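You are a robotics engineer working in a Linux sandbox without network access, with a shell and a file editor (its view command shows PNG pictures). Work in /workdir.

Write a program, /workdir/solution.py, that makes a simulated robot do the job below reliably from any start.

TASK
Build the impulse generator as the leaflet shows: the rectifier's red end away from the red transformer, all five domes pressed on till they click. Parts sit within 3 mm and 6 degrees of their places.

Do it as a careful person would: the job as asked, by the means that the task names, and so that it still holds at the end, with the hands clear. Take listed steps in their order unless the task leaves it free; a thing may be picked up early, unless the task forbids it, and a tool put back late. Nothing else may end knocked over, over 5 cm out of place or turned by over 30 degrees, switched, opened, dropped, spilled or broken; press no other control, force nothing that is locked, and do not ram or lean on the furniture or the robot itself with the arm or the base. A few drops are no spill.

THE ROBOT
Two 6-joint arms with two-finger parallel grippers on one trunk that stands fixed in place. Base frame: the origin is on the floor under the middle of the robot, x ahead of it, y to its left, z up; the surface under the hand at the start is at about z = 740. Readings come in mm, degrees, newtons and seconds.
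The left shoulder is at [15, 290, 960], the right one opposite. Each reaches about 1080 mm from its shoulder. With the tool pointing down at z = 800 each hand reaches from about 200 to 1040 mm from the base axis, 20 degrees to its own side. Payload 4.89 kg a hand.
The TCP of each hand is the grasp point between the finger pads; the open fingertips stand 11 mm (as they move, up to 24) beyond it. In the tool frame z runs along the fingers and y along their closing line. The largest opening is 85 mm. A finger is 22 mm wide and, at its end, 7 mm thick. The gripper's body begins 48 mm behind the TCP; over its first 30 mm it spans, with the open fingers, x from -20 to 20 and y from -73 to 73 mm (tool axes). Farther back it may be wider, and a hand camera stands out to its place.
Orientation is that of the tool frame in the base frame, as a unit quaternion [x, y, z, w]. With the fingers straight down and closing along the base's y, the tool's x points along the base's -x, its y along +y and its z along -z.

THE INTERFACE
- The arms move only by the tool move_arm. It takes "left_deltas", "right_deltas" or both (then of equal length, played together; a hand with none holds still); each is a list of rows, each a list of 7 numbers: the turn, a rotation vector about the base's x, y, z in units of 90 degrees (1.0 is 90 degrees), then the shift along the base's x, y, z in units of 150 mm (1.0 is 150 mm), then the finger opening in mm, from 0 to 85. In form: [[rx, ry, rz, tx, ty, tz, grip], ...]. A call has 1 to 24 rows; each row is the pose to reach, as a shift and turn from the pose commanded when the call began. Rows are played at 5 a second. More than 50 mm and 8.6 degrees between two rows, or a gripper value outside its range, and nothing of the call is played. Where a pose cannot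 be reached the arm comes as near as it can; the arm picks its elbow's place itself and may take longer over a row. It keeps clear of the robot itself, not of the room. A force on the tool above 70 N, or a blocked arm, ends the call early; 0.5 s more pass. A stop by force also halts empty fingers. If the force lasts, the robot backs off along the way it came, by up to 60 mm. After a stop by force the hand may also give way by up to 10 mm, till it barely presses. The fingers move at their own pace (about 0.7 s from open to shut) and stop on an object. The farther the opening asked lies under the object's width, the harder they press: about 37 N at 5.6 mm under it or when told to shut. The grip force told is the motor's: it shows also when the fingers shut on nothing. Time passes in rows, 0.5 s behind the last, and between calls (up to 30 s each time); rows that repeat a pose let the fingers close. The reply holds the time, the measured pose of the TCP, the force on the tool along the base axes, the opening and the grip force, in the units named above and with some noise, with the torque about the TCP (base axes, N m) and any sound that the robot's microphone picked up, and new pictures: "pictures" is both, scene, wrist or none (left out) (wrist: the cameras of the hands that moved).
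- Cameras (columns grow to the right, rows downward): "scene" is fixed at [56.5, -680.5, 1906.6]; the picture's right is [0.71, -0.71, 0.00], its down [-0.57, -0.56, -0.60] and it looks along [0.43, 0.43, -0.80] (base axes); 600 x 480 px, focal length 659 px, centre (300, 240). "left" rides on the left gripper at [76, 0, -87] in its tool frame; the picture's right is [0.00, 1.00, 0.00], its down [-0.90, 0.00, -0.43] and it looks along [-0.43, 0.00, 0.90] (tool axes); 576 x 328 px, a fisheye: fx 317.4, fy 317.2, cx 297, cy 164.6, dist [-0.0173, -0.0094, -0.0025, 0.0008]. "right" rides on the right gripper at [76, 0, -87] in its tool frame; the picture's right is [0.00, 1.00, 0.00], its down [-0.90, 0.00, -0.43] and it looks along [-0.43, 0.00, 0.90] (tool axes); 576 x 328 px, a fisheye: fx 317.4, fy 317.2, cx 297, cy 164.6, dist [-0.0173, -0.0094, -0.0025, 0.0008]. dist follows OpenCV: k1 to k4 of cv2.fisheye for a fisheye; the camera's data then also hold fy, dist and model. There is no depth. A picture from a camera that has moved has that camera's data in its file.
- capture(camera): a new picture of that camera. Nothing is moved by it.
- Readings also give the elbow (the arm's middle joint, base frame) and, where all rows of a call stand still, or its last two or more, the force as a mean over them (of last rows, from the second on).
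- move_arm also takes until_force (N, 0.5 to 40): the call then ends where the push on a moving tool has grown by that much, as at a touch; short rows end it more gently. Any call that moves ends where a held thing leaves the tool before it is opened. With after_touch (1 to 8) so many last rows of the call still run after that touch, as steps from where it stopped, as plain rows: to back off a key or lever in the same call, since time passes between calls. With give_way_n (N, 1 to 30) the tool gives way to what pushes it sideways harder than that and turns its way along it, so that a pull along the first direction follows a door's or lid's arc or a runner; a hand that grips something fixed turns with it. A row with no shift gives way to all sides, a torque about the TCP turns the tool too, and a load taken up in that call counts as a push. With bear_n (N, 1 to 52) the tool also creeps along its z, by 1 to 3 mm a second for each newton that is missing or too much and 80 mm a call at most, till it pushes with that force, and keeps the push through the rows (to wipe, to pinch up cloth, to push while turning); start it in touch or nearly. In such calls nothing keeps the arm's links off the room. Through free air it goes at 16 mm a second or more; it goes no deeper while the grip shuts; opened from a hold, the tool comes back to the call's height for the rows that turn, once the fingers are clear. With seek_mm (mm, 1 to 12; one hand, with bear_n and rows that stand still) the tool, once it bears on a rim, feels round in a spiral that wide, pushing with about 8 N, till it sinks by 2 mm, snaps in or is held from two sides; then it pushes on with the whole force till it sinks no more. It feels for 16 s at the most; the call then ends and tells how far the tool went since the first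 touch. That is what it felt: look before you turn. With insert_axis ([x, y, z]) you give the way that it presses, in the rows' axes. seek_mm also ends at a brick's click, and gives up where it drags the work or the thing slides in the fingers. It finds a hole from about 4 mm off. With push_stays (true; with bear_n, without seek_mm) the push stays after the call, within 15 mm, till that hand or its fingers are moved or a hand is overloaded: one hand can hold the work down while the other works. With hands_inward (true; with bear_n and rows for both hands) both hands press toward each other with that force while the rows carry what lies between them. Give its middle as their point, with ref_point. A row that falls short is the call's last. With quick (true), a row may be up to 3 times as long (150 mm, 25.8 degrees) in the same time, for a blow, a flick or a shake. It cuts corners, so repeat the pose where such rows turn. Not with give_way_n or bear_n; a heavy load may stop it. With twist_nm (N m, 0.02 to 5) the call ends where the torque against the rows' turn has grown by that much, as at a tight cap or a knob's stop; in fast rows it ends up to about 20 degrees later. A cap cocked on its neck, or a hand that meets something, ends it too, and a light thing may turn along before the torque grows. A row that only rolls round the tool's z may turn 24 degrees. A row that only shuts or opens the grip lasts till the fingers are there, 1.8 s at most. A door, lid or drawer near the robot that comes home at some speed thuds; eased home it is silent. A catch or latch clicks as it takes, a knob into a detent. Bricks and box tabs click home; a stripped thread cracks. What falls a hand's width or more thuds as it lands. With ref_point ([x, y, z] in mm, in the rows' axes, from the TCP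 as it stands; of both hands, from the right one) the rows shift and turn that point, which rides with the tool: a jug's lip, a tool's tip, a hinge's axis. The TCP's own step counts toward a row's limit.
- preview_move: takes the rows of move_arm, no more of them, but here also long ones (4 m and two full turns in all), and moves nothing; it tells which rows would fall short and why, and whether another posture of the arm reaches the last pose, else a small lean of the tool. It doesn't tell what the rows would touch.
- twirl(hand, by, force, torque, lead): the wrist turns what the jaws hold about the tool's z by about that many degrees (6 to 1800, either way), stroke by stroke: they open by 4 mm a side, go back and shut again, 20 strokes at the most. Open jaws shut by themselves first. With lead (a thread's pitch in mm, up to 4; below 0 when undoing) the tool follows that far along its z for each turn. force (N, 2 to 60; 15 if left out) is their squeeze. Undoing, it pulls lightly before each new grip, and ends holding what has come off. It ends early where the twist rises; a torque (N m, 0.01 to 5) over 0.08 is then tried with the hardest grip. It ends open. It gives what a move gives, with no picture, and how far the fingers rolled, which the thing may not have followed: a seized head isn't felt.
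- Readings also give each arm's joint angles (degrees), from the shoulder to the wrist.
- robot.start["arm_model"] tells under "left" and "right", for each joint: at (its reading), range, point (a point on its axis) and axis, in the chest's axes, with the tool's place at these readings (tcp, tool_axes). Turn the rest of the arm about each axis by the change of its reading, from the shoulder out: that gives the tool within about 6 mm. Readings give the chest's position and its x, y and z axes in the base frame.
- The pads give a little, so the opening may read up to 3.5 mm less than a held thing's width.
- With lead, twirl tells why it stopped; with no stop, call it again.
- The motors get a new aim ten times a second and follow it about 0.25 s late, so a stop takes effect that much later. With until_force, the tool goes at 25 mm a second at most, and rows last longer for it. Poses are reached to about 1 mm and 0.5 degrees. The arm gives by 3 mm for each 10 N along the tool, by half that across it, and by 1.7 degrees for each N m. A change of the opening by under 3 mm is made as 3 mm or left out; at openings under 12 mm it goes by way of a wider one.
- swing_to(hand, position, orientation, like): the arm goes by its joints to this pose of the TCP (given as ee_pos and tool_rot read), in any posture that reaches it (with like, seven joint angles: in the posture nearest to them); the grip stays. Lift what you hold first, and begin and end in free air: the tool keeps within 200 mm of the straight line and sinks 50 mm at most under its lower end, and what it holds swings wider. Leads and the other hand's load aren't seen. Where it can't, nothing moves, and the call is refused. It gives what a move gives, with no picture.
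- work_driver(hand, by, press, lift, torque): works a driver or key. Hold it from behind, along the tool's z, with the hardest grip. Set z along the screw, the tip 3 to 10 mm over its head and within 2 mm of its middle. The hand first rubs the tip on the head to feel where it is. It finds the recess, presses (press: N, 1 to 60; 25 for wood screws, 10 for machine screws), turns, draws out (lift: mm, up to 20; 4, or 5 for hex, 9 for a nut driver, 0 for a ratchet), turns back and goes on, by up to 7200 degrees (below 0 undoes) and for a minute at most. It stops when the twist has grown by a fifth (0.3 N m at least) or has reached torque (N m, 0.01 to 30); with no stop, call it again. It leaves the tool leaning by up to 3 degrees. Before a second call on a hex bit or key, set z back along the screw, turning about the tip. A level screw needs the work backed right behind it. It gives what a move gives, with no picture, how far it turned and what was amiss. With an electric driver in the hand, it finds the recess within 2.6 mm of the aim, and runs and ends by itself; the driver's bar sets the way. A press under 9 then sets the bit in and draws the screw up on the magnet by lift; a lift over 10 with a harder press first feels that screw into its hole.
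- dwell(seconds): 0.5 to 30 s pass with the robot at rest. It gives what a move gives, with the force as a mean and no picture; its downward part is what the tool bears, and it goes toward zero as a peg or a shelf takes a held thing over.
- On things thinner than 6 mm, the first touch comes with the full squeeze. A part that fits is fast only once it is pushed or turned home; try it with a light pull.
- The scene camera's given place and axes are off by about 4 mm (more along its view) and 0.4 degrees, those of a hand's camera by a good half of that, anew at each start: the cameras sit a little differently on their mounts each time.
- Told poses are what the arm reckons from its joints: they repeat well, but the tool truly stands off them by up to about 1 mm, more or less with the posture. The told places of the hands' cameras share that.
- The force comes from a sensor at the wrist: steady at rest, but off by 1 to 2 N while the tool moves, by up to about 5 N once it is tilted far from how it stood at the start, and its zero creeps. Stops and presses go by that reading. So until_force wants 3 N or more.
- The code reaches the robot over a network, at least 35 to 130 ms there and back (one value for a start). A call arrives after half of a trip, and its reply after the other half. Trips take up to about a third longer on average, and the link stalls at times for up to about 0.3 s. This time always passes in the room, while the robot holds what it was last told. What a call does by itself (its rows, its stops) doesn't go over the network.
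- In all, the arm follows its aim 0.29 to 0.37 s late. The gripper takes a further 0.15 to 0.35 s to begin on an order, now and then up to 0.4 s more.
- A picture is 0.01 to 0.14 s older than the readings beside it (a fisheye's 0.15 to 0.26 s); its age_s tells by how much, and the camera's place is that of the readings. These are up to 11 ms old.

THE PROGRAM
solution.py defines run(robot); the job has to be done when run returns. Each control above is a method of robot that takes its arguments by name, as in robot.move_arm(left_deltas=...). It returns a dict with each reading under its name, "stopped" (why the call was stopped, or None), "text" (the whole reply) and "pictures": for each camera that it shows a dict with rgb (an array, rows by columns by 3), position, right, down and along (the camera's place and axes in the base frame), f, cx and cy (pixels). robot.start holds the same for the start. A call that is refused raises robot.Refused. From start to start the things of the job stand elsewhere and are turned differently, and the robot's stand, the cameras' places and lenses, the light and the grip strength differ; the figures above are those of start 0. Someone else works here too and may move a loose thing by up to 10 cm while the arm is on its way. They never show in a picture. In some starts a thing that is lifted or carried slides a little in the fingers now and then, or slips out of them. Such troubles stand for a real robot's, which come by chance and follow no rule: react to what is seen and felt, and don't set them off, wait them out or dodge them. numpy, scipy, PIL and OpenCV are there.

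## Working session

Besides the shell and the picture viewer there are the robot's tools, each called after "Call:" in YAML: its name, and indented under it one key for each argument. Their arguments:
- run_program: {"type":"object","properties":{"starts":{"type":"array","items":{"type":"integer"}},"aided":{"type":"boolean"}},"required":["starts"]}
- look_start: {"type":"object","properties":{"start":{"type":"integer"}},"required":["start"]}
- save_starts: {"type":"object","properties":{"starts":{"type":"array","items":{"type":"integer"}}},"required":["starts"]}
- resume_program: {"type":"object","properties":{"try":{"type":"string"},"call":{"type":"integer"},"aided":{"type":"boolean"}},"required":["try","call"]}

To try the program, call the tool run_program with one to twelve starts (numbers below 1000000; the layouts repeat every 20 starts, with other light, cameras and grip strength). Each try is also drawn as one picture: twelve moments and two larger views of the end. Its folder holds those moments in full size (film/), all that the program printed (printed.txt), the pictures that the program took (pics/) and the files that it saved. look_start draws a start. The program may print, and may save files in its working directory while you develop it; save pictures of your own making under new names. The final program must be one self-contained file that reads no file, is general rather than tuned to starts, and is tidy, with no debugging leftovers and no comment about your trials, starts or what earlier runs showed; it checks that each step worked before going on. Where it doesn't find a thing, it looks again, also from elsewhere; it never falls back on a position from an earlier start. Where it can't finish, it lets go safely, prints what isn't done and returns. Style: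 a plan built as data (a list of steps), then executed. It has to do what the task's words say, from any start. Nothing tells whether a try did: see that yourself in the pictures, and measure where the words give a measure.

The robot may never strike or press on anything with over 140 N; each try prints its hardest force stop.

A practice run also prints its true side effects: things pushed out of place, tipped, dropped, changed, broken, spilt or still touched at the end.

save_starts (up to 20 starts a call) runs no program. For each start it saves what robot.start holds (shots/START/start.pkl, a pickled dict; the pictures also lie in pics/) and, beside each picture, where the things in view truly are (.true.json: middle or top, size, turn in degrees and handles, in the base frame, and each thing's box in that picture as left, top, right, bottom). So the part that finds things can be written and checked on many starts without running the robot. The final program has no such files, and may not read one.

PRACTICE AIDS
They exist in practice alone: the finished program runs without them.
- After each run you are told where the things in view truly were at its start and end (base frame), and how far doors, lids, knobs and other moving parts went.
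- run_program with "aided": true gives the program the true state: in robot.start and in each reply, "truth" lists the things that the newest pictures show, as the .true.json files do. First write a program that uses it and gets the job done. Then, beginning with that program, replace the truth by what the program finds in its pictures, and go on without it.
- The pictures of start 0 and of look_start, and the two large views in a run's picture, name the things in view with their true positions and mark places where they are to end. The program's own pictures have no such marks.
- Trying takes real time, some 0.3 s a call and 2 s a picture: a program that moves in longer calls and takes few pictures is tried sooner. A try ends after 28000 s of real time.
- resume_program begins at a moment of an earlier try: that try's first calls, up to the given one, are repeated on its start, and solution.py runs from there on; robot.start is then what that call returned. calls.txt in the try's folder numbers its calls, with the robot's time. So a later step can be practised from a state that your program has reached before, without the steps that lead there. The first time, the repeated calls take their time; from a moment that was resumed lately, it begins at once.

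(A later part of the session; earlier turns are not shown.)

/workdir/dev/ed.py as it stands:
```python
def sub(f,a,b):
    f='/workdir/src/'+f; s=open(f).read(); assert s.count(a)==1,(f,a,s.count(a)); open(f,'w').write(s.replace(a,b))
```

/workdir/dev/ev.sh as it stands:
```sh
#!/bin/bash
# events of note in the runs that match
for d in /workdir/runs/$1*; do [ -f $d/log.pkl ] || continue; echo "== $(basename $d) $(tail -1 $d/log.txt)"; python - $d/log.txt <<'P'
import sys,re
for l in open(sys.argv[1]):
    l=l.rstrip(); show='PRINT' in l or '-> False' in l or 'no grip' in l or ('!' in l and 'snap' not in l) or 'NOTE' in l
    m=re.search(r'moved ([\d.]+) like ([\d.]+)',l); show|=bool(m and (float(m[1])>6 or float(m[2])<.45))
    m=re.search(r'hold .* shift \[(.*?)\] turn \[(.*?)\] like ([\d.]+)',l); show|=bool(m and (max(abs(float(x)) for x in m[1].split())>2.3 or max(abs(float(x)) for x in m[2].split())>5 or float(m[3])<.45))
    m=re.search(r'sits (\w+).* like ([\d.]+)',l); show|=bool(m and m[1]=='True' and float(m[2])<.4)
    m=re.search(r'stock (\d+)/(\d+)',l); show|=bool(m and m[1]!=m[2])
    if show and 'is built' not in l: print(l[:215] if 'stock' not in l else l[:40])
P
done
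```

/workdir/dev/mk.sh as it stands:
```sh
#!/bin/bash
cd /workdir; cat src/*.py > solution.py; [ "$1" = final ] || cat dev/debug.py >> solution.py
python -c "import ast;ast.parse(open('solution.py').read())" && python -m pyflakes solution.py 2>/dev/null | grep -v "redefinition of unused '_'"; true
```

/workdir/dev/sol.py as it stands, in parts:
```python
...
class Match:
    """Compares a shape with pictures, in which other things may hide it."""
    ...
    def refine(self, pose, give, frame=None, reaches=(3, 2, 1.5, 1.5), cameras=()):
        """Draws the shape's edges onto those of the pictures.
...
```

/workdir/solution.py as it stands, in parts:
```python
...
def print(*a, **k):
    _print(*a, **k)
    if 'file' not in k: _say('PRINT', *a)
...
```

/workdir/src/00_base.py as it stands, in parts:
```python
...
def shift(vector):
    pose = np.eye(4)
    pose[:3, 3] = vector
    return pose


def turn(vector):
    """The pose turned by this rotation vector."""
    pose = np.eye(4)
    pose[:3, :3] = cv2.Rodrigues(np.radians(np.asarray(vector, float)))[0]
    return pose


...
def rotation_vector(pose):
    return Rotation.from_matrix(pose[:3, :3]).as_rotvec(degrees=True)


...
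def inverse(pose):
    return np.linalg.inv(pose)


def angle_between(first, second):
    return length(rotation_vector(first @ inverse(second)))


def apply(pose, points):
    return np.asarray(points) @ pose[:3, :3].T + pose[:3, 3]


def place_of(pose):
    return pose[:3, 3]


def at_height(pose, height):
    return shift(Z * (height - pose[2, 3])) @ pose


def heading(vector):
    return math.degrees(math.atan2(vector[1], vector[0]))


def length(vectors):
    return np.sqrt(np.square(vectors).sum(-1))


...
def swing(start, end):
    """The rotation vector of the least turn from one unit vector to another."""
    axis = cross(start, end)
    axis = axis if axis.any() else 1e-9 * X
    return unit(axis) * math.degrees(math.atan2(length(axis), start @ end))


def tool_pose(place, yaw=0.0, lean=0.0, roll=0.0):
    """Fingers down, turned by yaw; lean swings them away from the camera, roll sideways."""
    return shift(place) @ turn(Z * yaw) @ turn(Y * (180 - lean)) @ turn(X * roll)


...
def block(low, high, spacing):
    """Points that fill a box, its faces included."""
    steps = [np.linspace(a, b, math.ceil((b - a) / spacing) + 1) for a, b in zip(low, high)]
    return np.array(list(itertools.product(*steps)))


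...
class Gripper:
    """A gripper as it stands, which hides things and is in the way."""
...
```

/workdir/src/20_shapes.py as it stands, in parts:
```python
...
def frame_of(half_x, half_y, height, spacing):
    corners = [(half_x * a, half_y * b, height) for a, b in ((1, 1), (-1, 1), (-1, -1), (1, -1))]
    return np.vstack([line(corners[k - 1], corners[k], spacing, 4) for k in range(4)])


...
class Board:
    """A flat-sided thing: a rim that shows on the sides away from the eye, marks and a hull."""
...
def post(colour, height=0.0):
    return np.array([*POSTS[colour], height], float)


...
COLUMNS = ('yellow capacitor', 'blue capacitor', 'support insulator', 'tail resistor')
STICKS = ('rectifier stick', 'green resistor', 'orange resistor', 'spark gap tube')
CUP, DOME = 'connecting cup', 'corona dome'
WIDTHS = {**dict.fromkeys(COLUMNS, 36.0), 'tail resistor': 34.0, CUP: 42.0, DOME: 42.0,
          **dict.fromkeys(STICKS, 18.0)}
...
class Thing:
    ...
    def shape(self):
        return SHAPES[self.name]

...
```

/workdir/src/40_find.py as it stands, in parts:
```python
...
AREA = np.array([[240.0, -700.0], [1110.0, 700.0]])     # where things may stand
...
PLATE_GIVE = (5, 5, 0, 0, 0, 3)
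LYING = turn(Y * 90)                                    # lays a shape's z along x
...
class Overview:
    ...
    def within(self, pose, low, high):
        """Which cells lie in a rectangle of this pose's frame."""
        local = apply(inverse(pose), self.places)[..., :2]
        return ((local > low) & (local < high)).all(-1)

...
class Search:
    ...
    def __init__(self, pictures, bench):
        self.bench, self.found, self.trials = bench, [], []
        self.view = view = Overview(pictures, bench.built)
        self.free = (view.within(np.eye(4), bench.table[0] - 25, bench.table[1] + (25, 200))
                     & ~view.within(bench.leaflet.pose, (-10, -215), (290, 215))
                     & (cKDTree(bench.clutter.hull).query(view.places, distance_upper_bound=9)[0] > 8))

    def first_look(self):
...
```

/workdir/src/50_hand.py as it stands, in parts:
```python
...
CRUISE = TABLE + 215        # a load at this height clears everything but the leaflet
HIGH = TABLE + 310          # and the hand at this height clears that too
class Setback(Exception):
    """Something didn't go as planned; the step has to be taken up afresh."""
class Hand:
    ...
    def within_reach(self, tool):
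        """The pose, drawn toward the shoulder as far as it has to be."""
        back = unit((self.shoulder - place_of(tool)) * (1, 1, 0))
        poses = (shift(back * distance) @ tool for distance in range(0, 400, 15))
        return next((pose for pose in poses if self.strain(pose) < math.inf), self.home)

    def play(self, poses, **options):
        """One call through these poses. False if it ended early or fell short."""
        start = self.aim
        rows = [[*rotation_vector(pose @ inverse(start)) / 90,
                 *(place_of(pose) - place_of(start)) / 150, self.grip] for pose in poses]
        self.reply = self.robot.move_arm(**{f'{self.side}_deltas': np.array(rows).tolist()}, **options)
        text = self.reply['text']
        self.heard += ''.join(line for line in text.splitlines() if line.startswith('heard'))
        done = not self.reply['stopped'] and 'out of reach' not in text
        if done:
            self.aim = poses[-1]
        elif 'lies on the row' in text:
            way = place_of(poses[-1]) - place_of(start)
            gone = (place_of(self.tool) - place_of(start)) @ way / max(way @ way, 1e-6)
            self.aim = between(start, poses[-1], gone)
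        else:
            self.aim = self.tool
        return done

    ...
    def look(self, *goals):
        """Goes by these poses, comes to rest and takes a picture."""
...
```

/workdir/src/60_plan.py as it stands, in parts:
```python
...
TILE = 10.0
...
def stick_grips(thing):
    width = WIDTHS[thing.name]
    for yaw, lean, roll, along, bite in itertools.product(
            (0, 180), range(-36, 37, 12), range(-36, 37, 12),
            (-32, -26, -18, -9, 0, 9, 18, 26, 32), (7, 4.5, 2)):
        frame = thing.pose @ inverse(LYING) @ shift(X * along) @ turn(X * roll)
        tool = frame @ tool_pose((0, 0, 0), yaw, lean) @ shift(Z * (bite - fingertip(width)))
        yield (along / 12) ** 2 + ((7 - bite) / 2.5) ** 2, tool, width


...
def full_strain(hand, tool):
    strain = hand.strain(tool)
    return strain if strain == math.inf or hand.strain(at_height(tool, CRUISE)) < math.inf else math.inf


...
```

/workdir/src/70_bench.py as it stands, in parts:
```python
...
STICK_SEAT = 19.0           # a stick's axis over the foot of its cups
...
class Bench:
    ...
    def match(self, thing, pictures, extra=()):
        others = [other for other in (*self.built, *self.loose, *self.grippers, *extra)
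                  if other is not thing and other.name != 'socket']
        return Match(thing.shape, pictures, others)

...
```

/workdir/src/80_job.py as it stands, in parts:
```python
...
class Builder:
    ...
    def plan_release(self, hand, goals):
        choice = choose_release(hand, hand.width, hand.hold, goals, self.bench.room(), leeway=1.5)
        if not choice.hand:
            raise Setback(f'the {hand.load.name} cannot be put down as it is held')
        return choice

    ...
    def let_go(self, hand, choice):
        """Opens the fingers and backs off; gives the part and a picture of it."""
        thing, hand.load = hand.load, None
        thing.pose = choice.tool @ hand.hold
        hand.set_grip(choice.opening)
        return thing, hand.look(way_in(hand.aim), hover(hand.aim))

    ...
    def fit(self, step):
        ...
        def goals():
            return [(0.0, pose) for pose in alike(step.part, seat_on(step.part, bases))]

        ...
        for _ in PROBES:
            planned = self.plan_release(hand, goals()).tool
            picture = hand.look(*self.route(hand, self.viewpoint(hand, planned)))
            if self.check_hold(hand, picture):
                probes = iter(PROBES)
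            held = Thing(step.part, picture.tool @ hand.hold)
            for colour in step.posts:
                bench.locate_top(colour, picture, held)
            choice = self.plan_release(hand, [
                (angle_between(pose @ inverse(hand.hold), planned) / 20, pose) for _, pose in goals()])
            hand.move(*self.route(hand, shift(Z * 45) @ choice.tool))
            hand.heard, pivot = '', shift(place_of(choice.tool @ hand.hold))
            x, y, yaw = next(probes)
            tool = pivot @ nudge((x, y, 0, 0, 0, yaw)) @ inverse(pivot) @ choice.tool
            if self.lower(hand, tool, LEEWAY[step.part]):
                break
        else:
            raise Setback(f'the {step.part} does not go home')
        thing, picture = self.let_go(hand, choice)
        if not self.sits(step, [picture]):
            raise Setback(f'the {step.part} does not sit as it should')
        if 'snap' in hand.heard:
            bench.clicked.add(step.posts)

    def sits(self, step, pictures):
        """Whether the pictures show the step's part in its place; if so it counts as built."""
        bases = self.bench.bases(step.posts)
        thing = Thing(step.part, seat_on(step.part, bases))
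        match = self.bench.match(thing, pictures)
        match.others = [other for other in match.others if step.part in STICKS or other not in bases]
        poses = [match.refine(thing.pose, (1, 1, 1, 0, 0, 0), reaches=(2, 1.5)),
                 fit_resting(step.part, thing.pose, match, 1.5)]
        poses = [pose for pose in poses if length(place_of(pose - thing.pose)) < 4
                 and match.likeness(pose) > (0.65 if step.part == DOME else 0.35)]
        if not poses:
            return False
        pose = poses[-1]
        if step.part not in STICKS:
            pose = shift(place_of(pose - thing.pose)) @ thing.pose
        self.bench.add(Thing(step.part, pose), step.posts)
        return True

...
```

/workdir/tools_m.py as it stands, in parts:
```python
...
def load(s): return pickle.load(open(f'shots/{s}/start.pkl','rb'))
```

```bash
cd /workdir; bash dev/ev.sh 022 | grep -v "! stopped in row" | cut -c1-150 | awk '/^== 022_start314/{skip=1} /^== 022_start318/{skip=0} !skip'
```

```text
== 022_start301 [544 1297s] END cpu 353
[74 183s]   lower support insulator -> False at [ 744.3 -139.9  835. ] yaw -4 off 0 part [ 744.  -139.5  807. ]
[96 236s]   hold blue capacitor shift [0.4 0.3 0. ] turn [-2.4 -0.  -5.5] like 0.49 open 35.6 err [-0.3  0.8  0.7] yaw -0.1 tilt 0.2/0 | before err [0
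[199 474s] PRINT fit the connecting cup at white: the fingers missed the connecting cup
[304 768s] PRINT fit the green resistor at brown and blue: the right arm was stopped: stopped in row 15 (right hand): the held thing left the tool; th
== 022_start302 [672 1695s] END cpu 543
[119 319s]   lower blue capacitor -> False at [ 644.7 -195.6  835.1] yaw -4 off 0 part [ 644.9 -195.2  807. ]
[146 370s]   no grip for yellow capacitor
[146 370s]   no grip for yellow capacitor
[154 391s] PRINT fit the yellow capacitor at yellow: the left arm was stopped: stopped in row 6 (left hand): the held thing left the tool; the command
[201 538s] PRINT fit the yellow capacitor at yellow: the left arm was stopped: stopped in row 6 (left hand): the held thing left the tool; the command
[415 1068s] PRINT fit the orange resistor at white and yellow: the right arm was stopped: stopped in row 10 (right hand): the held thing left the tool
[603 1505s] PRINT fit the corona dome at yellow: the right arm was stopped: stopped in row 4 (right hand): the held thing left the tool; the commanded
== 022_start304 [461 1054s] END cpu 149
[151 380s]   lower connecting cup -> False at [745.5 114.3 872.3] yaw -6 off 0 part [745.4 114.5 861.6]
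== 022_start307 [511 1178s] END cpu 162
[180 414s]   lower connecting cup -> False at [644.6 -45.5 872.7] yaw -43 off 0 part [645.2 -45.  861.6]
[187 425s]   lower connecting cup -> False at [644.9 -45.  872.6] yaw -46 off 0 part [645.3 -45.  861.6]
[309 717s] PRINT fit the orange resistor at white and yellow: the right arm was stopped: stopped in row 8 (right hand): the held thing left the tool; 
== 022_start310 [796 1959s] END cpu 628
[48 150s]   close rectifier stick [542.1  63.8 763. ] moved 9.6 like 0.60 err [ 1.1 -0.2  0. ] yaw -0.4 tilt 0.0/0
[56 177s]   hold rectifier stick shift [-0.6  0.7 -0.3] turn [-0. -0.  0.] like 0.38 open 16.8 err [ 0.6 -0.  -0.5] yaw -0.1 tilt 0.1/0 | before err [
[150 375s]   lower yellow capacitor -> False at [490.4   9.  834.6] yaw -42 off 12 part [491.    9.2 807. ]
[157 385s]   lower yellow capacitor -> False at [490.6   9.2 834.5] yaw -45 off 12 part [491.    9.2 807. ]
[164 395s]   lower yellow capacitor -> False at [490.6   9.  834.5] yaw -38 off 12 part [491.1   9.4 807. ]
[171 405s]   lower yellow capacitor -> False at [489.3   9.1 834.4] yaw -42 off 12 part [489.8   9.6 807. ]
[178 415s]   lower yellow capacitor -> False at [491.7   8.9 834.4] yaw -43 off 12 part [492.3   9.5 807. ]
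[185 426s]   lower yellow capacitor -> False at [490.7  10.1 834.4] yaw -43 off 12 part [491.1  10.4 807. ]
[192 435s]   lower yellow capacitor -> False at [490.6   8.1 834.4] yaw -43 off 12 part [490.9   8.5 807. ]
[251 556s]   lower connecting cup -> False at [595.8 -95.6 872.9] yaw 10 off 0 part [595.8 -94.5 861.6]
[258 567s]   lower connecting cup -> False at [595.7 -95.5 872.7] yaw 6 off 0 part [595.7 -94.5 861.6]
[293 640s] PRINT fit the connecting cup at yellow: the left arm was stopped: stopped in row 5 (left hand): the held thing left the tool; the commanded
[348 805s]   lower connecting cup -> False at [490.8   9.3 872.1] yaw -24 off 0 part [491.1   9.7 861.6]
[407 936s] PRINT fit the spark gap tube at blue and white: the right arm was stopped: stopped in row 6 (right hand): the held thing left the tool; the
[498 1191s] PRINT fit the corona dome at red: the right arm was stopped: stopped in row 22 (right hand): the held thing left the tool; the commanded p
[552 1362s]   hold corona dome shift [-0.2  0.6 -2.5] turn [ 0. -0. -0.] like 0.78 open 41.7 err [231.9 -25.4 178.3] yaw -0.0 tilt 0.2/180 | before er
[609 1482s]   hold corona dome shift [-0.7  0.2 -0. ] turn [-0.  0.  0.] like 0.41 open 42.0 err [ 0.8  0.6 -0.1] yaw -0.0 tilt 0.2/0 | before err [ 0
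[666 1591s] NOTE hand_over corona dome from left pitch 142
[669 1602s]   hold corona dome shift [-1.8  0.4  3.5] turn [-0.  0.  0.] like 0.68 open 42.3 err [ 1.5 -3.6 -2. ] yaw 0.0 tilt 159.9/165 | before err 
[683 1641s] NOTE taken over
[687 1659s] PRINT fit the corona dome at yellow: the right arm was stopped: stopped in row 12 (right hand): the held thing left the tool; the commande
[737 1818s] NOTE hand_over corona dome from left pitch 142
[753 1866s] NOTE taken over
[758 1886s]   hold corona dome shift [-1.4  0.6  2.4] turn [-0. -0.  0.] like 0.73 open 41.7 err [-0.4  1.6  0.3] yaw -0.0 tilt 0.1/1 | before err [-0
== 022_start318 [486 1052s] END cpu 133
== 022_start319 [552 1268s] END cpu 220
[91 226s]   hold rectifier stick shift [-0.6  0.5  0.3] turn [-0. -0. -0.] like 0.39 open 17.6 err [ 0.3  1.5 -0.5] yaw 1.1 tilt 0.1/0 | before err [ 
[312 729s]   hold spark gap tube shift [0. 0. 0.] turn [ 0. -0. -0.] like 0.14 open 18.9 err [-30.   -2.5   0.1] yaw -7.3 tilt 0.0/126 | before err [-
[312 729s] PRINT fit the spark gap tube at blue and white: the spark gap tube is not to be seen in the fingers
[317 739s]   hold spark gap tube shift [0. 0. 0.] turn [ 0. -0. -0.] like 0.15 open 18.9 err [-25.6 -16.1   0.4] yaw -6.3 tilt 0.2/126 | before err [-
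```

```bash
cd /workdir; awk 'length>100{print FILENAME":"FNR": "$0}' src/*.py
```

```text
src/00_base.py:84:     return np.array([a[1] * b[2] - a[2] * b[1], a[2] * b[0] - a[0] * b[2], a[0] * b[1] - a[1] * b[0]])
src/20_shapes.py:69:         section = np.zeros((int(4 * (self.top - self.foot)) + 9, int(4 * self.radius) + 9), np.uint8)
src/20_shapes.py:232:     return Board(frame_of(95, 55, 8, 4), [], np.vstack([block((-95, -55, 8), (95, 55, 8), 4), *rails]))
src/20_shapes.py:280:           'tail resistor': [(9, 40), (47, 26)], CUP: [(13, 42), (20, 42), (6, 42)], DOME: [(4.5, 42)]}
src/40_find.py:111:     plate.pose = Match(plate.shape, pictures, others).refine(plate.pose, PLATE_GIVE, cameras=cameras)
src/40_find.py:204:     """The pose in this attitude with the shape's middle over the place and its lowest point on it."""
src/40_find.py:274:                      & (cKDTree(bench.clutter.hull).query(view.places, distance_upper_bound=9)[0] > 8))
src/50_hand.py:54:         way = heading(ahead) - math.degrees(math.asin(np.clip(self.sidestep / length(ahead[:2]), -1, 1)))
src/50_hand.py:80:         self.reply = self.robot.move_arm(**{f'{self.side}_deltas': np.array(rows).tolist()}, **options)
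src/60_plan.py:47:         return min(gaps.min(initial=25), self.tree.query(links, distance_upper_bound=80)[0].min() - 55)
src/60_plan.py:80:             drawn = [shift(-X * min(back, max(pose[0, 3] - 400, 0))) @ pose for pose in (first, last)]
src/60_plan.py:104:     hull = np.vstack([Gripper(np.eye(4), hand.opening).hull, apply(hand.hold, hand.load.shape.hull)])
src/60_plan.py:116:     tiles = np.clip(np.rint((curves - AREA[0]) / TILE).astype(int), 0, np.subtract(heights.shape, 1))
src/60_plan.py:150:     width, frame = WIDTHS[thing.name], shift(place_of(thing.pose)) @ turn(swing(Z, thing.pose[:3, 2]))
src/60_plan.py:186:         return [pose @ turn(X * end) @ turn(Z * spin) for end in ends for spin in range(-48, 49, 12)]
src/60_plan.py:202:     return strain if strain == math.inf or hand.strain(at_height(tool, CRUISE)) < math.inf else math.inf
src/70_bench.py:12:         return shift((first + second) / 2 + Z * STICK_SEAT) @ turn(Z * heading(second - first)) @ LYING
src/70_bench.py:95:         pose = shift((apply(self.plate.pose, post(colour)) - place_of(top.pose)) * (1, 1, 0)) @ top.pose
src/80_job.py:3: SWEEP = [(420, 400, -12), (420, 130, -12), (600, 130, -5), (790, 130, 6), (790, 400, 6), (600, 400, -5)]
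src/80_job.py:5: PROBES = [(0, 0, 0), (0, 0, -3.5), (0, 0, 3.5), (-1.1, 0, 0), (1.1, 0, 0), (0, 1.1, 0), (0, -1.1, 0),
src/80_job.py:67:             own = [hand.look(hand.within_reach(tool_pose((x + forward, y * hand.sign, HIGH), yaw, lean)))
src/80_job.py:277:         """Puts the part onto a free place, upright if that can be done. False if no hand gets it."""
src/80_job.py:365:                 (angle_between(pose @ inverse(hand.hold), planned) / 20, pose) for _, pose in goals()])
src/80_job.py:385:         match.others = [other for other in match.others if step.part in STICKS or other not in bases]
```

```bash
cd /workdir/dev; sed -n 41,192p ../src/20_shapes.py; cat > e5.py <<'EOF'
from ed import sub
sub('00_base.py', "    return np.array([a[1] * b[2] - a[2] * b[1], a[2] * b[0] - a[0] * b[2], a[0] * b[1] - a[1] * b[0]])\n",
 "    return np.array([a[1] * b[2] - a[2] * b[1],\n                     a[2] * b[0] - a[0] * b[2],\n                     a[0] * b[1] - a[1] * b[0]])\n")
sub('20_shapes.py', "        section = np.zeros((int(4 * (self.top - self.foot)) + 9, int(4 * self.radius) + 9), np.uint8)\n",
 "        size = int(4 * (self.top - self.foot)) + 9, int(4 * self.radius) + 9\n        section = np.zeros(size, np.uint8)\n")
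sub('20_shapes.py', "    return Board(frame_of(95, 55, 8, 4), [], np.vstack([block((-95, -55, 8), (95, 55, 8), 4), *rails]))\n",
 "    board = block((-95, -55, 8), (95, 55, 8), 4)\n    return Board(frame_of(95, 55, 8, 4), [], np.vstack([board, *rails]))\n")
sub('20_shapes.py', "'tail resistor': [(9, 40), (47, 26)], CUP:", "'tail resistor': [(9, 40), (47, 26)],\n          CUP:")
sub('40_find.py', "    plate.pose = Match(plate.shape, pictures, others).refine(plate.pose, PLATE_GIVE, cameras=cameras)\n",
 "    match = Match(plate.shape, pictures, others)\n    plate.pose = match.refine(plate.pose, PLATE_GIVE, cameras=cameras)\n")
sub('40_find.py', "The pose in this attitude with the shape's middle over the place and its lowest point on it.", "The pose in this attitude with the middle over the place and the lowest point as low.")
sub('40_find.py', '''        self.free = (view.within(np.eye(4), bench.table[0] - 25, bench.table[1] + (25, 200))
                     & ~view.within(bench.leaflet.pose, (-10, -215), (290, 215))
                     & (cKDTree(bench.clutter.hull).query(view.places, distance_upper_bound=9)[0] > 8))
''', '''        gaps = cKDTree(bench.clutter.hull).query(view.places, distance_upper_bound=9)[0]
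        self.free = (view.within(np.eye(4), bench.table[0] - 25, bench.table[1] + (25, 200))
                     & ~view.within(bench.leaflet.pose, (0, -215), (290, 215)) & (gaps > 8))
''')
sub('50_hand.py', "        way = heading(ahead) - math.degrees(math.asin(np.clip(self.sidestep / length(ahead[:2]), -1, 1)))\n",
 "        aside = np.clip(self.sidestep / length(ahead[:2]), -1, 1)\n        way = heading(ahead) - math.degrees(math.asin(aside))\n")
sub('50_hand.py', '''        rows = [[*rotation_vector(pose @ inverse(start)) / 90,
                 *(place_of(pose) - place_of(start)) / 150, self.grip] for pose in poses]
        self.reply = self.robot.move_arm(**{f'{self.side}_deltas': np.array(rows).tolist()}, **options)
''', '''        rows = np.array([[*rotation_vector(pose @ inverse(start)) / 90,
                          *(place_of(pose) - place_of(start)) / 150, self.grip] for pose in poses])
        try:
            self.reply = self.robot.move_arm(**{f'{self.side}_deltas': rows.tolist()}, **options)
        except self.robot.Refused as reason:
            raise Setback(f'a move was refused: {reason}') from reason
''')
sub('60_plan.py', "        return min(gaps.min(initial=25), self.tree.query(links, distance_upper_bound=80)[0].min() - 55)\n",
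 "        arm_gap = self.tree.query(links, distance_upper_bound=80)[0].min() - 55\n        return min(gaps.min(initial=25), arm_gap)\n")
sub('60_plan.py', "            drawn = [shift(-X * min(back, max(pose[0, 3] - 400, 0))) @ pose for pose in (first, last)]\n",
 "            drawn = [shift(-X * np.clip(pose[0, 3] - 400, 0, back)) @ pose\n                     for pose in (first, last)]\n")
sub('60_plan.py', "    hull = np.vstack([Gripper(np.eye(4), hand.opening).hull, apply(hand.hold, hand.load.shape.hull)])\n",
 "    hull = np.vstack([Gripper(np.eye(4), hand.opening).hull, Thing(hand.load.name, hand.hold).hull])\n")
sub('60_plan.py', "    tiles = np.clip(np.rint((curves - AREA[0]) / TILE).astype(int), 0, np.subtract(heights.shape, 1))\n",
 "    tiles = np.rint((np.clip(curves, *AREA) - AREA[0]) / TILE).astype(int)\n")
sub('60_plan.py', "    width, frame = WIDTHS[thing.name], shift(place_of(thing.pose)) @ turn(swing(Z, thing.pose[:3, 2]))\n",
 "    width = WIDTHS[thing.name]\n    frame = shift(place_of(thing.pose)) @ turn(swing(Z, thing.pose[:3, 2]))\n")
sub('60_plan.py', "        return [pose @ turn(X * end) @ turn(Z * spin) for end in ends for spin in range(-48, 49, 12)]\n",
 "        return [pose @ turn(X * end) @ turn(Z * spin)\n                for end in ends for spin in range(-48, 49, 12)]\n")
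sub('60_plan.py', '''    strain = hand.strain(tool)
    return strain if strain == math.inf or hand.strain(at_height(tool, CRUISE)) < math.inf else math.inf
''', '''    """The strain at this pose, but infinite too if the hand can't rise from it."""
    strain = hand.strain(tool)
    stuck = strain < math.inf and hand.strain(at_height(tool, CRUISE)) == math.inf
    return math.inf if stuck else strain
''')
sub('70_bench.py', "        return shift((first + second) / 2 + Z * STICK_SEAT) @ turn(Z * heading(second - first)) @ LYING\n",
 "        middle = (first + second) / 2 + Z * STICK_SEAT\n        return shift(middle) @ turn(Z * heading(second - first)) @ LYING\n")
sub('70_bench.py', "        pose = shift((apply(self.plate.pose, post(colour)) - place_of(top.pose)) * (1, 1, 0)) @ top.pose\n",
 "        to_post = apply(self.plate.pose, post(colour)) - place_of(top.pose)\n        pose = shift(to_post * (1, 1, 0)) @ top.pose\n")
sub('80_job.py', '''SWEEP = [(420, 400, -12), (420, 130, -12), (600, 130, -5), (790, 130, 6), (790, 400, 6), (600, 400, -5)]
LEEWAY = {**dict.fromkeys(COLUMNS + STICKS, 6.5), CUP: 7.0, DOME: 7.3}   # less than a miss leaves
PROBES = [(0, 0, 0), (0, 0, -3.5), (0, 0, 3.5), (-1.1, 0, 0), (1.1, 0, 0), (0, 1.1, 0), (0, -1.1, 0),
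          (0, 0, -7), (0, 0, 7), (1.3, 1.3, 0), (-1.3, -1.3, 0), (1.3, -1.3, 0), (-1.3, 1.3, 0)]
''', '''# From where a hand views its side of the table: x, y and lean.
SWEEP = [(420, 400, -12), (420, 130, -12), (600, 130, -5),
         (790, 130, 6), (790, 400, 6), (600, 400, -5)]
# A part that stops higher than this over its seat has missed it.
LEEWAY = {**dict.fromkeys(COLUMNS + STICKS, 6.5), CUP: 7.0, DOME: 7.3}
# The changes in x, y and yaw with which it is then tried.
PROBES = [(0, 0, 0), (0, 0, -3.5), (0, 0, 3.5), (-1.1, 0, 0), (1.1, 0, 0), (0, 1.1, 0),
          (0, -1.1, 0), (0, 0, -7), (0, 0, 7), (1.3, 1.3, 0), (-1.3, -1.3, 0), (1.3, -1.3, 0),
          (-1.3, 1.3, 0)]
''')
sub('80_job.py', '''            own = [hand.look(hand.within_reach(tool_pose((x + forward, y * hand.sign, HIGH), yaw, lean)))
                   for x, y, lean in SWEEP]
''', '''            views = [tool_pose((x + forward, y * hand.sign, HIGH), yaw, lean)
                     for x, y, lean in SWEEP]
            own = [hand.look(hand.within_reach(view)) for view in views]
''')
sub('80_job.py', "Puts the part onto a free place, upright if that can be done. False if no hand gets it.", "Puts the part onto a free place, upright if possible. False if no hand gets it.")
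sub('80_job.py', '''            choice = self.plan_release(hand, [
                (angle_between(pose @ inverse(hand.hold), planned) / 20, pose) for _, pose in goals()])
''', '''            choice = self.plan_release(hand, [(angle_between(pose, planned @ hand.hold) / 20, pose)
                                              for _, pose in goals()])
''')
sub('80_job.py', "        match.others = [other for other in match.others if step.part in STICKS or other not in bases]\n",
 "        if step.part not in STICKS:\n            match.others = [other for other in match.others if other not in bases]\n")
EOF
python e5.py; cd ..; awk 'length>100{print FILENAME":"FNR": "$0}' src/*.py; bash dev/mk.sh; python -m pyflakes --version
```

```text
class Shape:
    """A turned part. Its outline runs from the foot's middle to the top's as (r, z, paint).

    It may have a square stud (half width, foot, top), four slots (half width, floor, rim,
    inner radius), another shape that shows through it, and curves on its sole.
    """

    def __init__(self, outline, creases, square=None, slots=None, inside=None, sole=()):
        self.outline = np.array([point[:2] for point in outline], float)
        self.square, self.slots, self.inside, self.sole = square, slots, inside, sole
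        self.radius = self.outline[:, 0].max()
        self.foot, self.top = self.outline[:, 1].min(), self.outline[:, 1].max()
        curves = [np.zeros((0, 6))] + [ring(*crease) for crease in creases]
        if square:
            half, foot, self.top = square
            curves.append(fourfold(line((half, -half, self.top), (half, half, self.top), 0.6, 0.7),
                                   line((half, -half, foot), (half, half, foot), 0.6, 0.7),
                                   line((half, half, foot), (half, half, self.top), 0.6, 0.7)))
        if slots:
            half, floor, rim, inner = slots
            near, far = (math.sqrt(r * r - half * half) for r in (inner, self.radius))
            curves = [curve[~self.in_slot(curve[:, :3], 0.5)] for curve in curves]
            for side in (-half, half):
                curves.append(fourfold(line((near, side, rim), (far, side, rim), 0.4, 0.5),
                                       line((near, side, floor), (near, side, rim), 1.2, 1),
                                       line((far, side, floor), (far, side, rim), 1.2, 1)))
        self.creases = np.vstack(curves)
        self.middle = Z * (self.foot + self.top) / 2
        section = np.zeros((int(4 * (self.top - self.foot)) + 9, int(4 * self.radius) + 9), np.uint8)
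        cv2.fillPoly(section, [np.rint(4 * (self.outline - (0, self.foot - 1))).astype(int)], 1)
        self.section = cv2.erode(section, np.ones((5, 5), np.uint8))
        pieces = [(line((*start[:2], 0), (*end[:2], 0)), end[2])
                  for start, end in zip(outline, outline[1:])]
        self.rims = np.vstack([piece[:, [0, 1, 4, 3]] * (1, 1, 1, -1) for piece, _ in pieces])
        self.rim_paints = [paint for piece, paint in pieces for _ in piece]
        self.paints = sorted({'grey' if paint == 'metal' else paint for paint in self.rim_paints
                              if paint} | set(inside.paints if inside else ()))

    def in_slot(self, points, margin=0.0):
        half, floor, _, inner = self.slots
        across = np.abs(points[..., :2])
        return ((across.min(-1) < half + margin) & (across.max(-1) > inner / 2)
                & (points[..., 2] > floor - margin))

    def contains(self, points):
        rows = np.clip(np.rint(4 * (points[..., 2] - self.foot + 1)), 0, len(self.section) - 1)
        columns = np.minimum(np.rint(4 * length(points[..., :2])), self.section.shape[1] - 1)
        solid = self.section[rows.astype(int), columns.astype(int)] > 0
        if self.slots:
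            solid &= ~self.in_slot(points, 0.4)
        if self.square:
            half, foot, top = self.square
            solid |= ((np.abs(points[..., :2]).max(-1) < half - 0.3)
                      & (points[..., 2] > foot - 1) & (points[..., 2] < top - 0.3))
        return solid

    def unhidden(self, points, eye):
        """Which of the shape's own points the eye sees."""
        steps = np.geomspace(1, 90, 36)[:, None, None]
        return ~self.contains(points + steps * unit(eye - points)).any(0)

    def hides(self, points, eye):
        """Which points lie behind the cylinder round the shape."""
        rays = eye - points + 1e-6
        ends = (np.array([[self.foot], [self.outline[:, 1].max()]]) - points[:, 2]) / rays[:, 2]
        enter, leave = np.maximum(ends.min(0), 0), np.minimum(ends.max(0), 1)
        share = np.clip(-(points * rays)[:, :2].sum(1) / length(rays[:, :2]) ** 2, enter, leave)
        return (enter < leave) & (length((points + share[:, None] * rays)[:, :2]) < self.radius + 1)

    def edges(self, eye):
        """The creases and the contour as seen from the eye, all in the part's own frame."""
        r, z, out, up = self.rims[self.rims[:, 2] > 0.1].T
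        cos = (r - up * (eye[2] - z) / out) / (length(eye[:2]) + 1e-6)
        r, z, out, up, cos = (v[np.abs(cos) < 1] for v in (r, z, out, up, cos))
        curves = [self.creases, *(self.sole if unit(eye)[2] < 0.3 else ())]
        for sign in (-1, 1):
            angle = math.atan2(eye[1], eye[0]) + sign * np.arccos(cos)
            points = np.column_stack([r * np.cos(angle), r * np.sin(angle), z])
            normals = np.column_stack([out * np.cos(angle), out * np.sin(angle), up])
            contour = np.column_stack([points, unit(np.cross(normals, eye - points))])
            curves.append(contour[~self.in_slot(points)] if self.slots else contour)
        curves = np.vstack(curves)
        curves = curves[self.unhidden(curves[:, :3], eye)]
        return np.vstack([curves, self.inside.edges(eye)]) if self.inside else curves

    @cached_property
    def skin(self):
        """Points on the surface, their normals and their paints."""
        points, normals, paints = [], [], []
        for (r, z, out, up), paint in zip(self.rims[::2], self.rim_paints[::2]):
            around = ring(max(r, 0.1), z, 3.5)[:, :3]
            if self.slots:
                around = around[~self.in_slot(around)]
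            points.append(around)
            normals.append(out * unit(around * (1, 1, 0)) + up * Z)
            paints += [paint] * len(around)
        return np.vstack(points), np.vstack(normals), np.array(paints)

    @cached_property
    def hull(self):
        return np.vstack([self.skin[0], self.creases[::2, :3]])

    def patches(self, eye, up):
        """The painted surface points that face the eye, and their paints.

        Metal looks grey where it faces up; elsewhere it mirrors the table.
        """
        points, normals, paints = self.skin
        paints = np.where(paints == 'metal', np.where(normals @ up > 0.6, 'grey', ''), paints)
        facing = ((normals * unit(eye - points)).sum(1) > 0.45) & (paints != '')
        facing[facing] = self.unhidden(points[facing], eye)
        both = [(points[facing], paints[facing])]
        if self.inside:
            both.append(self.inside.patches(eye, up))
        return tuple(np.concatenate(lists) for lists in zip(*both))


class DomeShape(Shape):
    """A smooth cap on a short cylinder: its contour is that of an ellipsoid."""

    def __init__(self, radius=21, skirt=9, top=24):
        self.axes, self.centre = np.array([radius, radius, top - skirt], float), skirt * Z
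        super().__init__([(0, 0, ''), (radius, 0, 'metal')]
                         + arc(radius, skirt, top - skirt, range(0, 91, 15), 'metal'),
                         [(radius, 0)], sole=[ring(3.6, 0, 0.8)])

    def edges(self, eye):
        toward = (eye - self.centre) / self.axes
        near = 1 / length(toward)
        contour = moved(ring(math.sqrt(1 - near * near), near, 0.06), turn(swing(Z, unit(toward))))
        contour = contour * np.tile(self.axes, 2) + np.r_[self.centre, 0, 0, 0]
        contour[:, 3:] = unit(contour[:, 3:])
        rest = super().edges(eye)
        contour = contour[contour[:, 2] > self.centre[2]]
        return np.vstack([contour[self.unhidden(contour[:, :3], eye)],
                          rest[rest[:, 2] < self.centre[2]]])


class Board:
    """A flat-sided thing: a rim that shows on the sides away from the eye, marks and a hull."""

    def __init__(self, rim, marks, hull):
        self.rim, self.marks, self.hull = rim, np.vstack([np.zeros((0, 6)), *marks]), hull

    def edges(self, eye):
        outward = np.cross(self.rim[:, 3:], Z)
        return np.vstack([self.marks, self.rim[((eye - self.rim[:, :3]) * outward).sum(1) < 0]])

    def hides(self, points, eye):
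        return np.zeros(len(points), bool)
python3.13: No module named pyflakes
```

```bash
cd /workdir/dev; python - <<'EOF'
from ed import sub
sub('40_find.py', "(0, -215), (290, 215)) & (gaps > 8))", "(-10, -215), (290, 215)) & (gaps > 8))")
EOF
cat > lint.py <<'EOF'
import ast,builtins,symtable,re,sys
src=open('/workdir/solution.py').read(); tree=ast.parse(src)
top=symtable.symtable(src,'s','exec'); defined={s.get_name() for s in top.get_symbols() if s.is_assigned() or s.is_imported() or s.is_namespace()}
def walk(t):
    for s in t.get_symbols():
        n=s.get_name()
        if s.is_global() and s.is_referenced() and n not in defined and not hasattr(builtins,n): print('undefined',n,'in',t.get_name())
    for c in t.get_children(): walk(c)
walk(top)
loads={n.id for n in ast.walk(tree) if isinstance(n,ast.Name) and isinstance(n.ctx,ast.Load)}
attrs={n.attr for n in ast.walk(tree) if isinstance(n,ast.Attribute) and isinstance(n.ctx,ast.Load)}
print('unused globals',defined-loads-{'run'})
print('unused methods',{f.name for c in ast.walk(tree) if isinstance(c,ast.ClassDef) for f in c.body if isinstance(f,ast.FunctionDef) and not f.name.startswith('__')}-attrs)
print('unused attrs',{n.attr for n in ast.walk(tree) if isinstance(n,ast.Attribute) and isinstance(n.ctx,ast.Store)}-attrs)
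for f in ast.walk(tree):
    if isinstance(f,ast.FunctionDef):
        l={n.id for n in ast.walk(f) if isinstance(n,ast.Name) and isinstance(n.ctx,ast.Load)}
        s={n.id for n in ast.walk(f) if isinstance(n,ast.Name) and isinstance(n.ctx,ast.Store)}|{a.arg for a in f.args.args}
        if s-l-{'_','self'}: print('unused in',f.name,s-l-{'_','self'})
EOF
cd ..; bash dev/mk.sh final; python dev/lint.py; wc solution.py; grep -n "open(\|truth\|pickle\|imwrite" solution.py; cp solution.py dev/final_a.py
```

```text
unused globals set()
unused methods set()
unused attrs set()
unused in hides {'eye'}
unused in fit {'thing'}
  2153  11944 100719 solution.py
```

```bash
cd /workdir/dev; python - <<'EOF'
from ed import sub
sub('80_job.py', "        thing, picture = self.let_go(hand, choice)", "        _, picture = self.let_go(hand, choice)")
EOF
cd ..; bash dev/mk.sh; df -h /workdir | tail -1
```

```text
/dev/vda        252G  2.9G   79G   4% /
```

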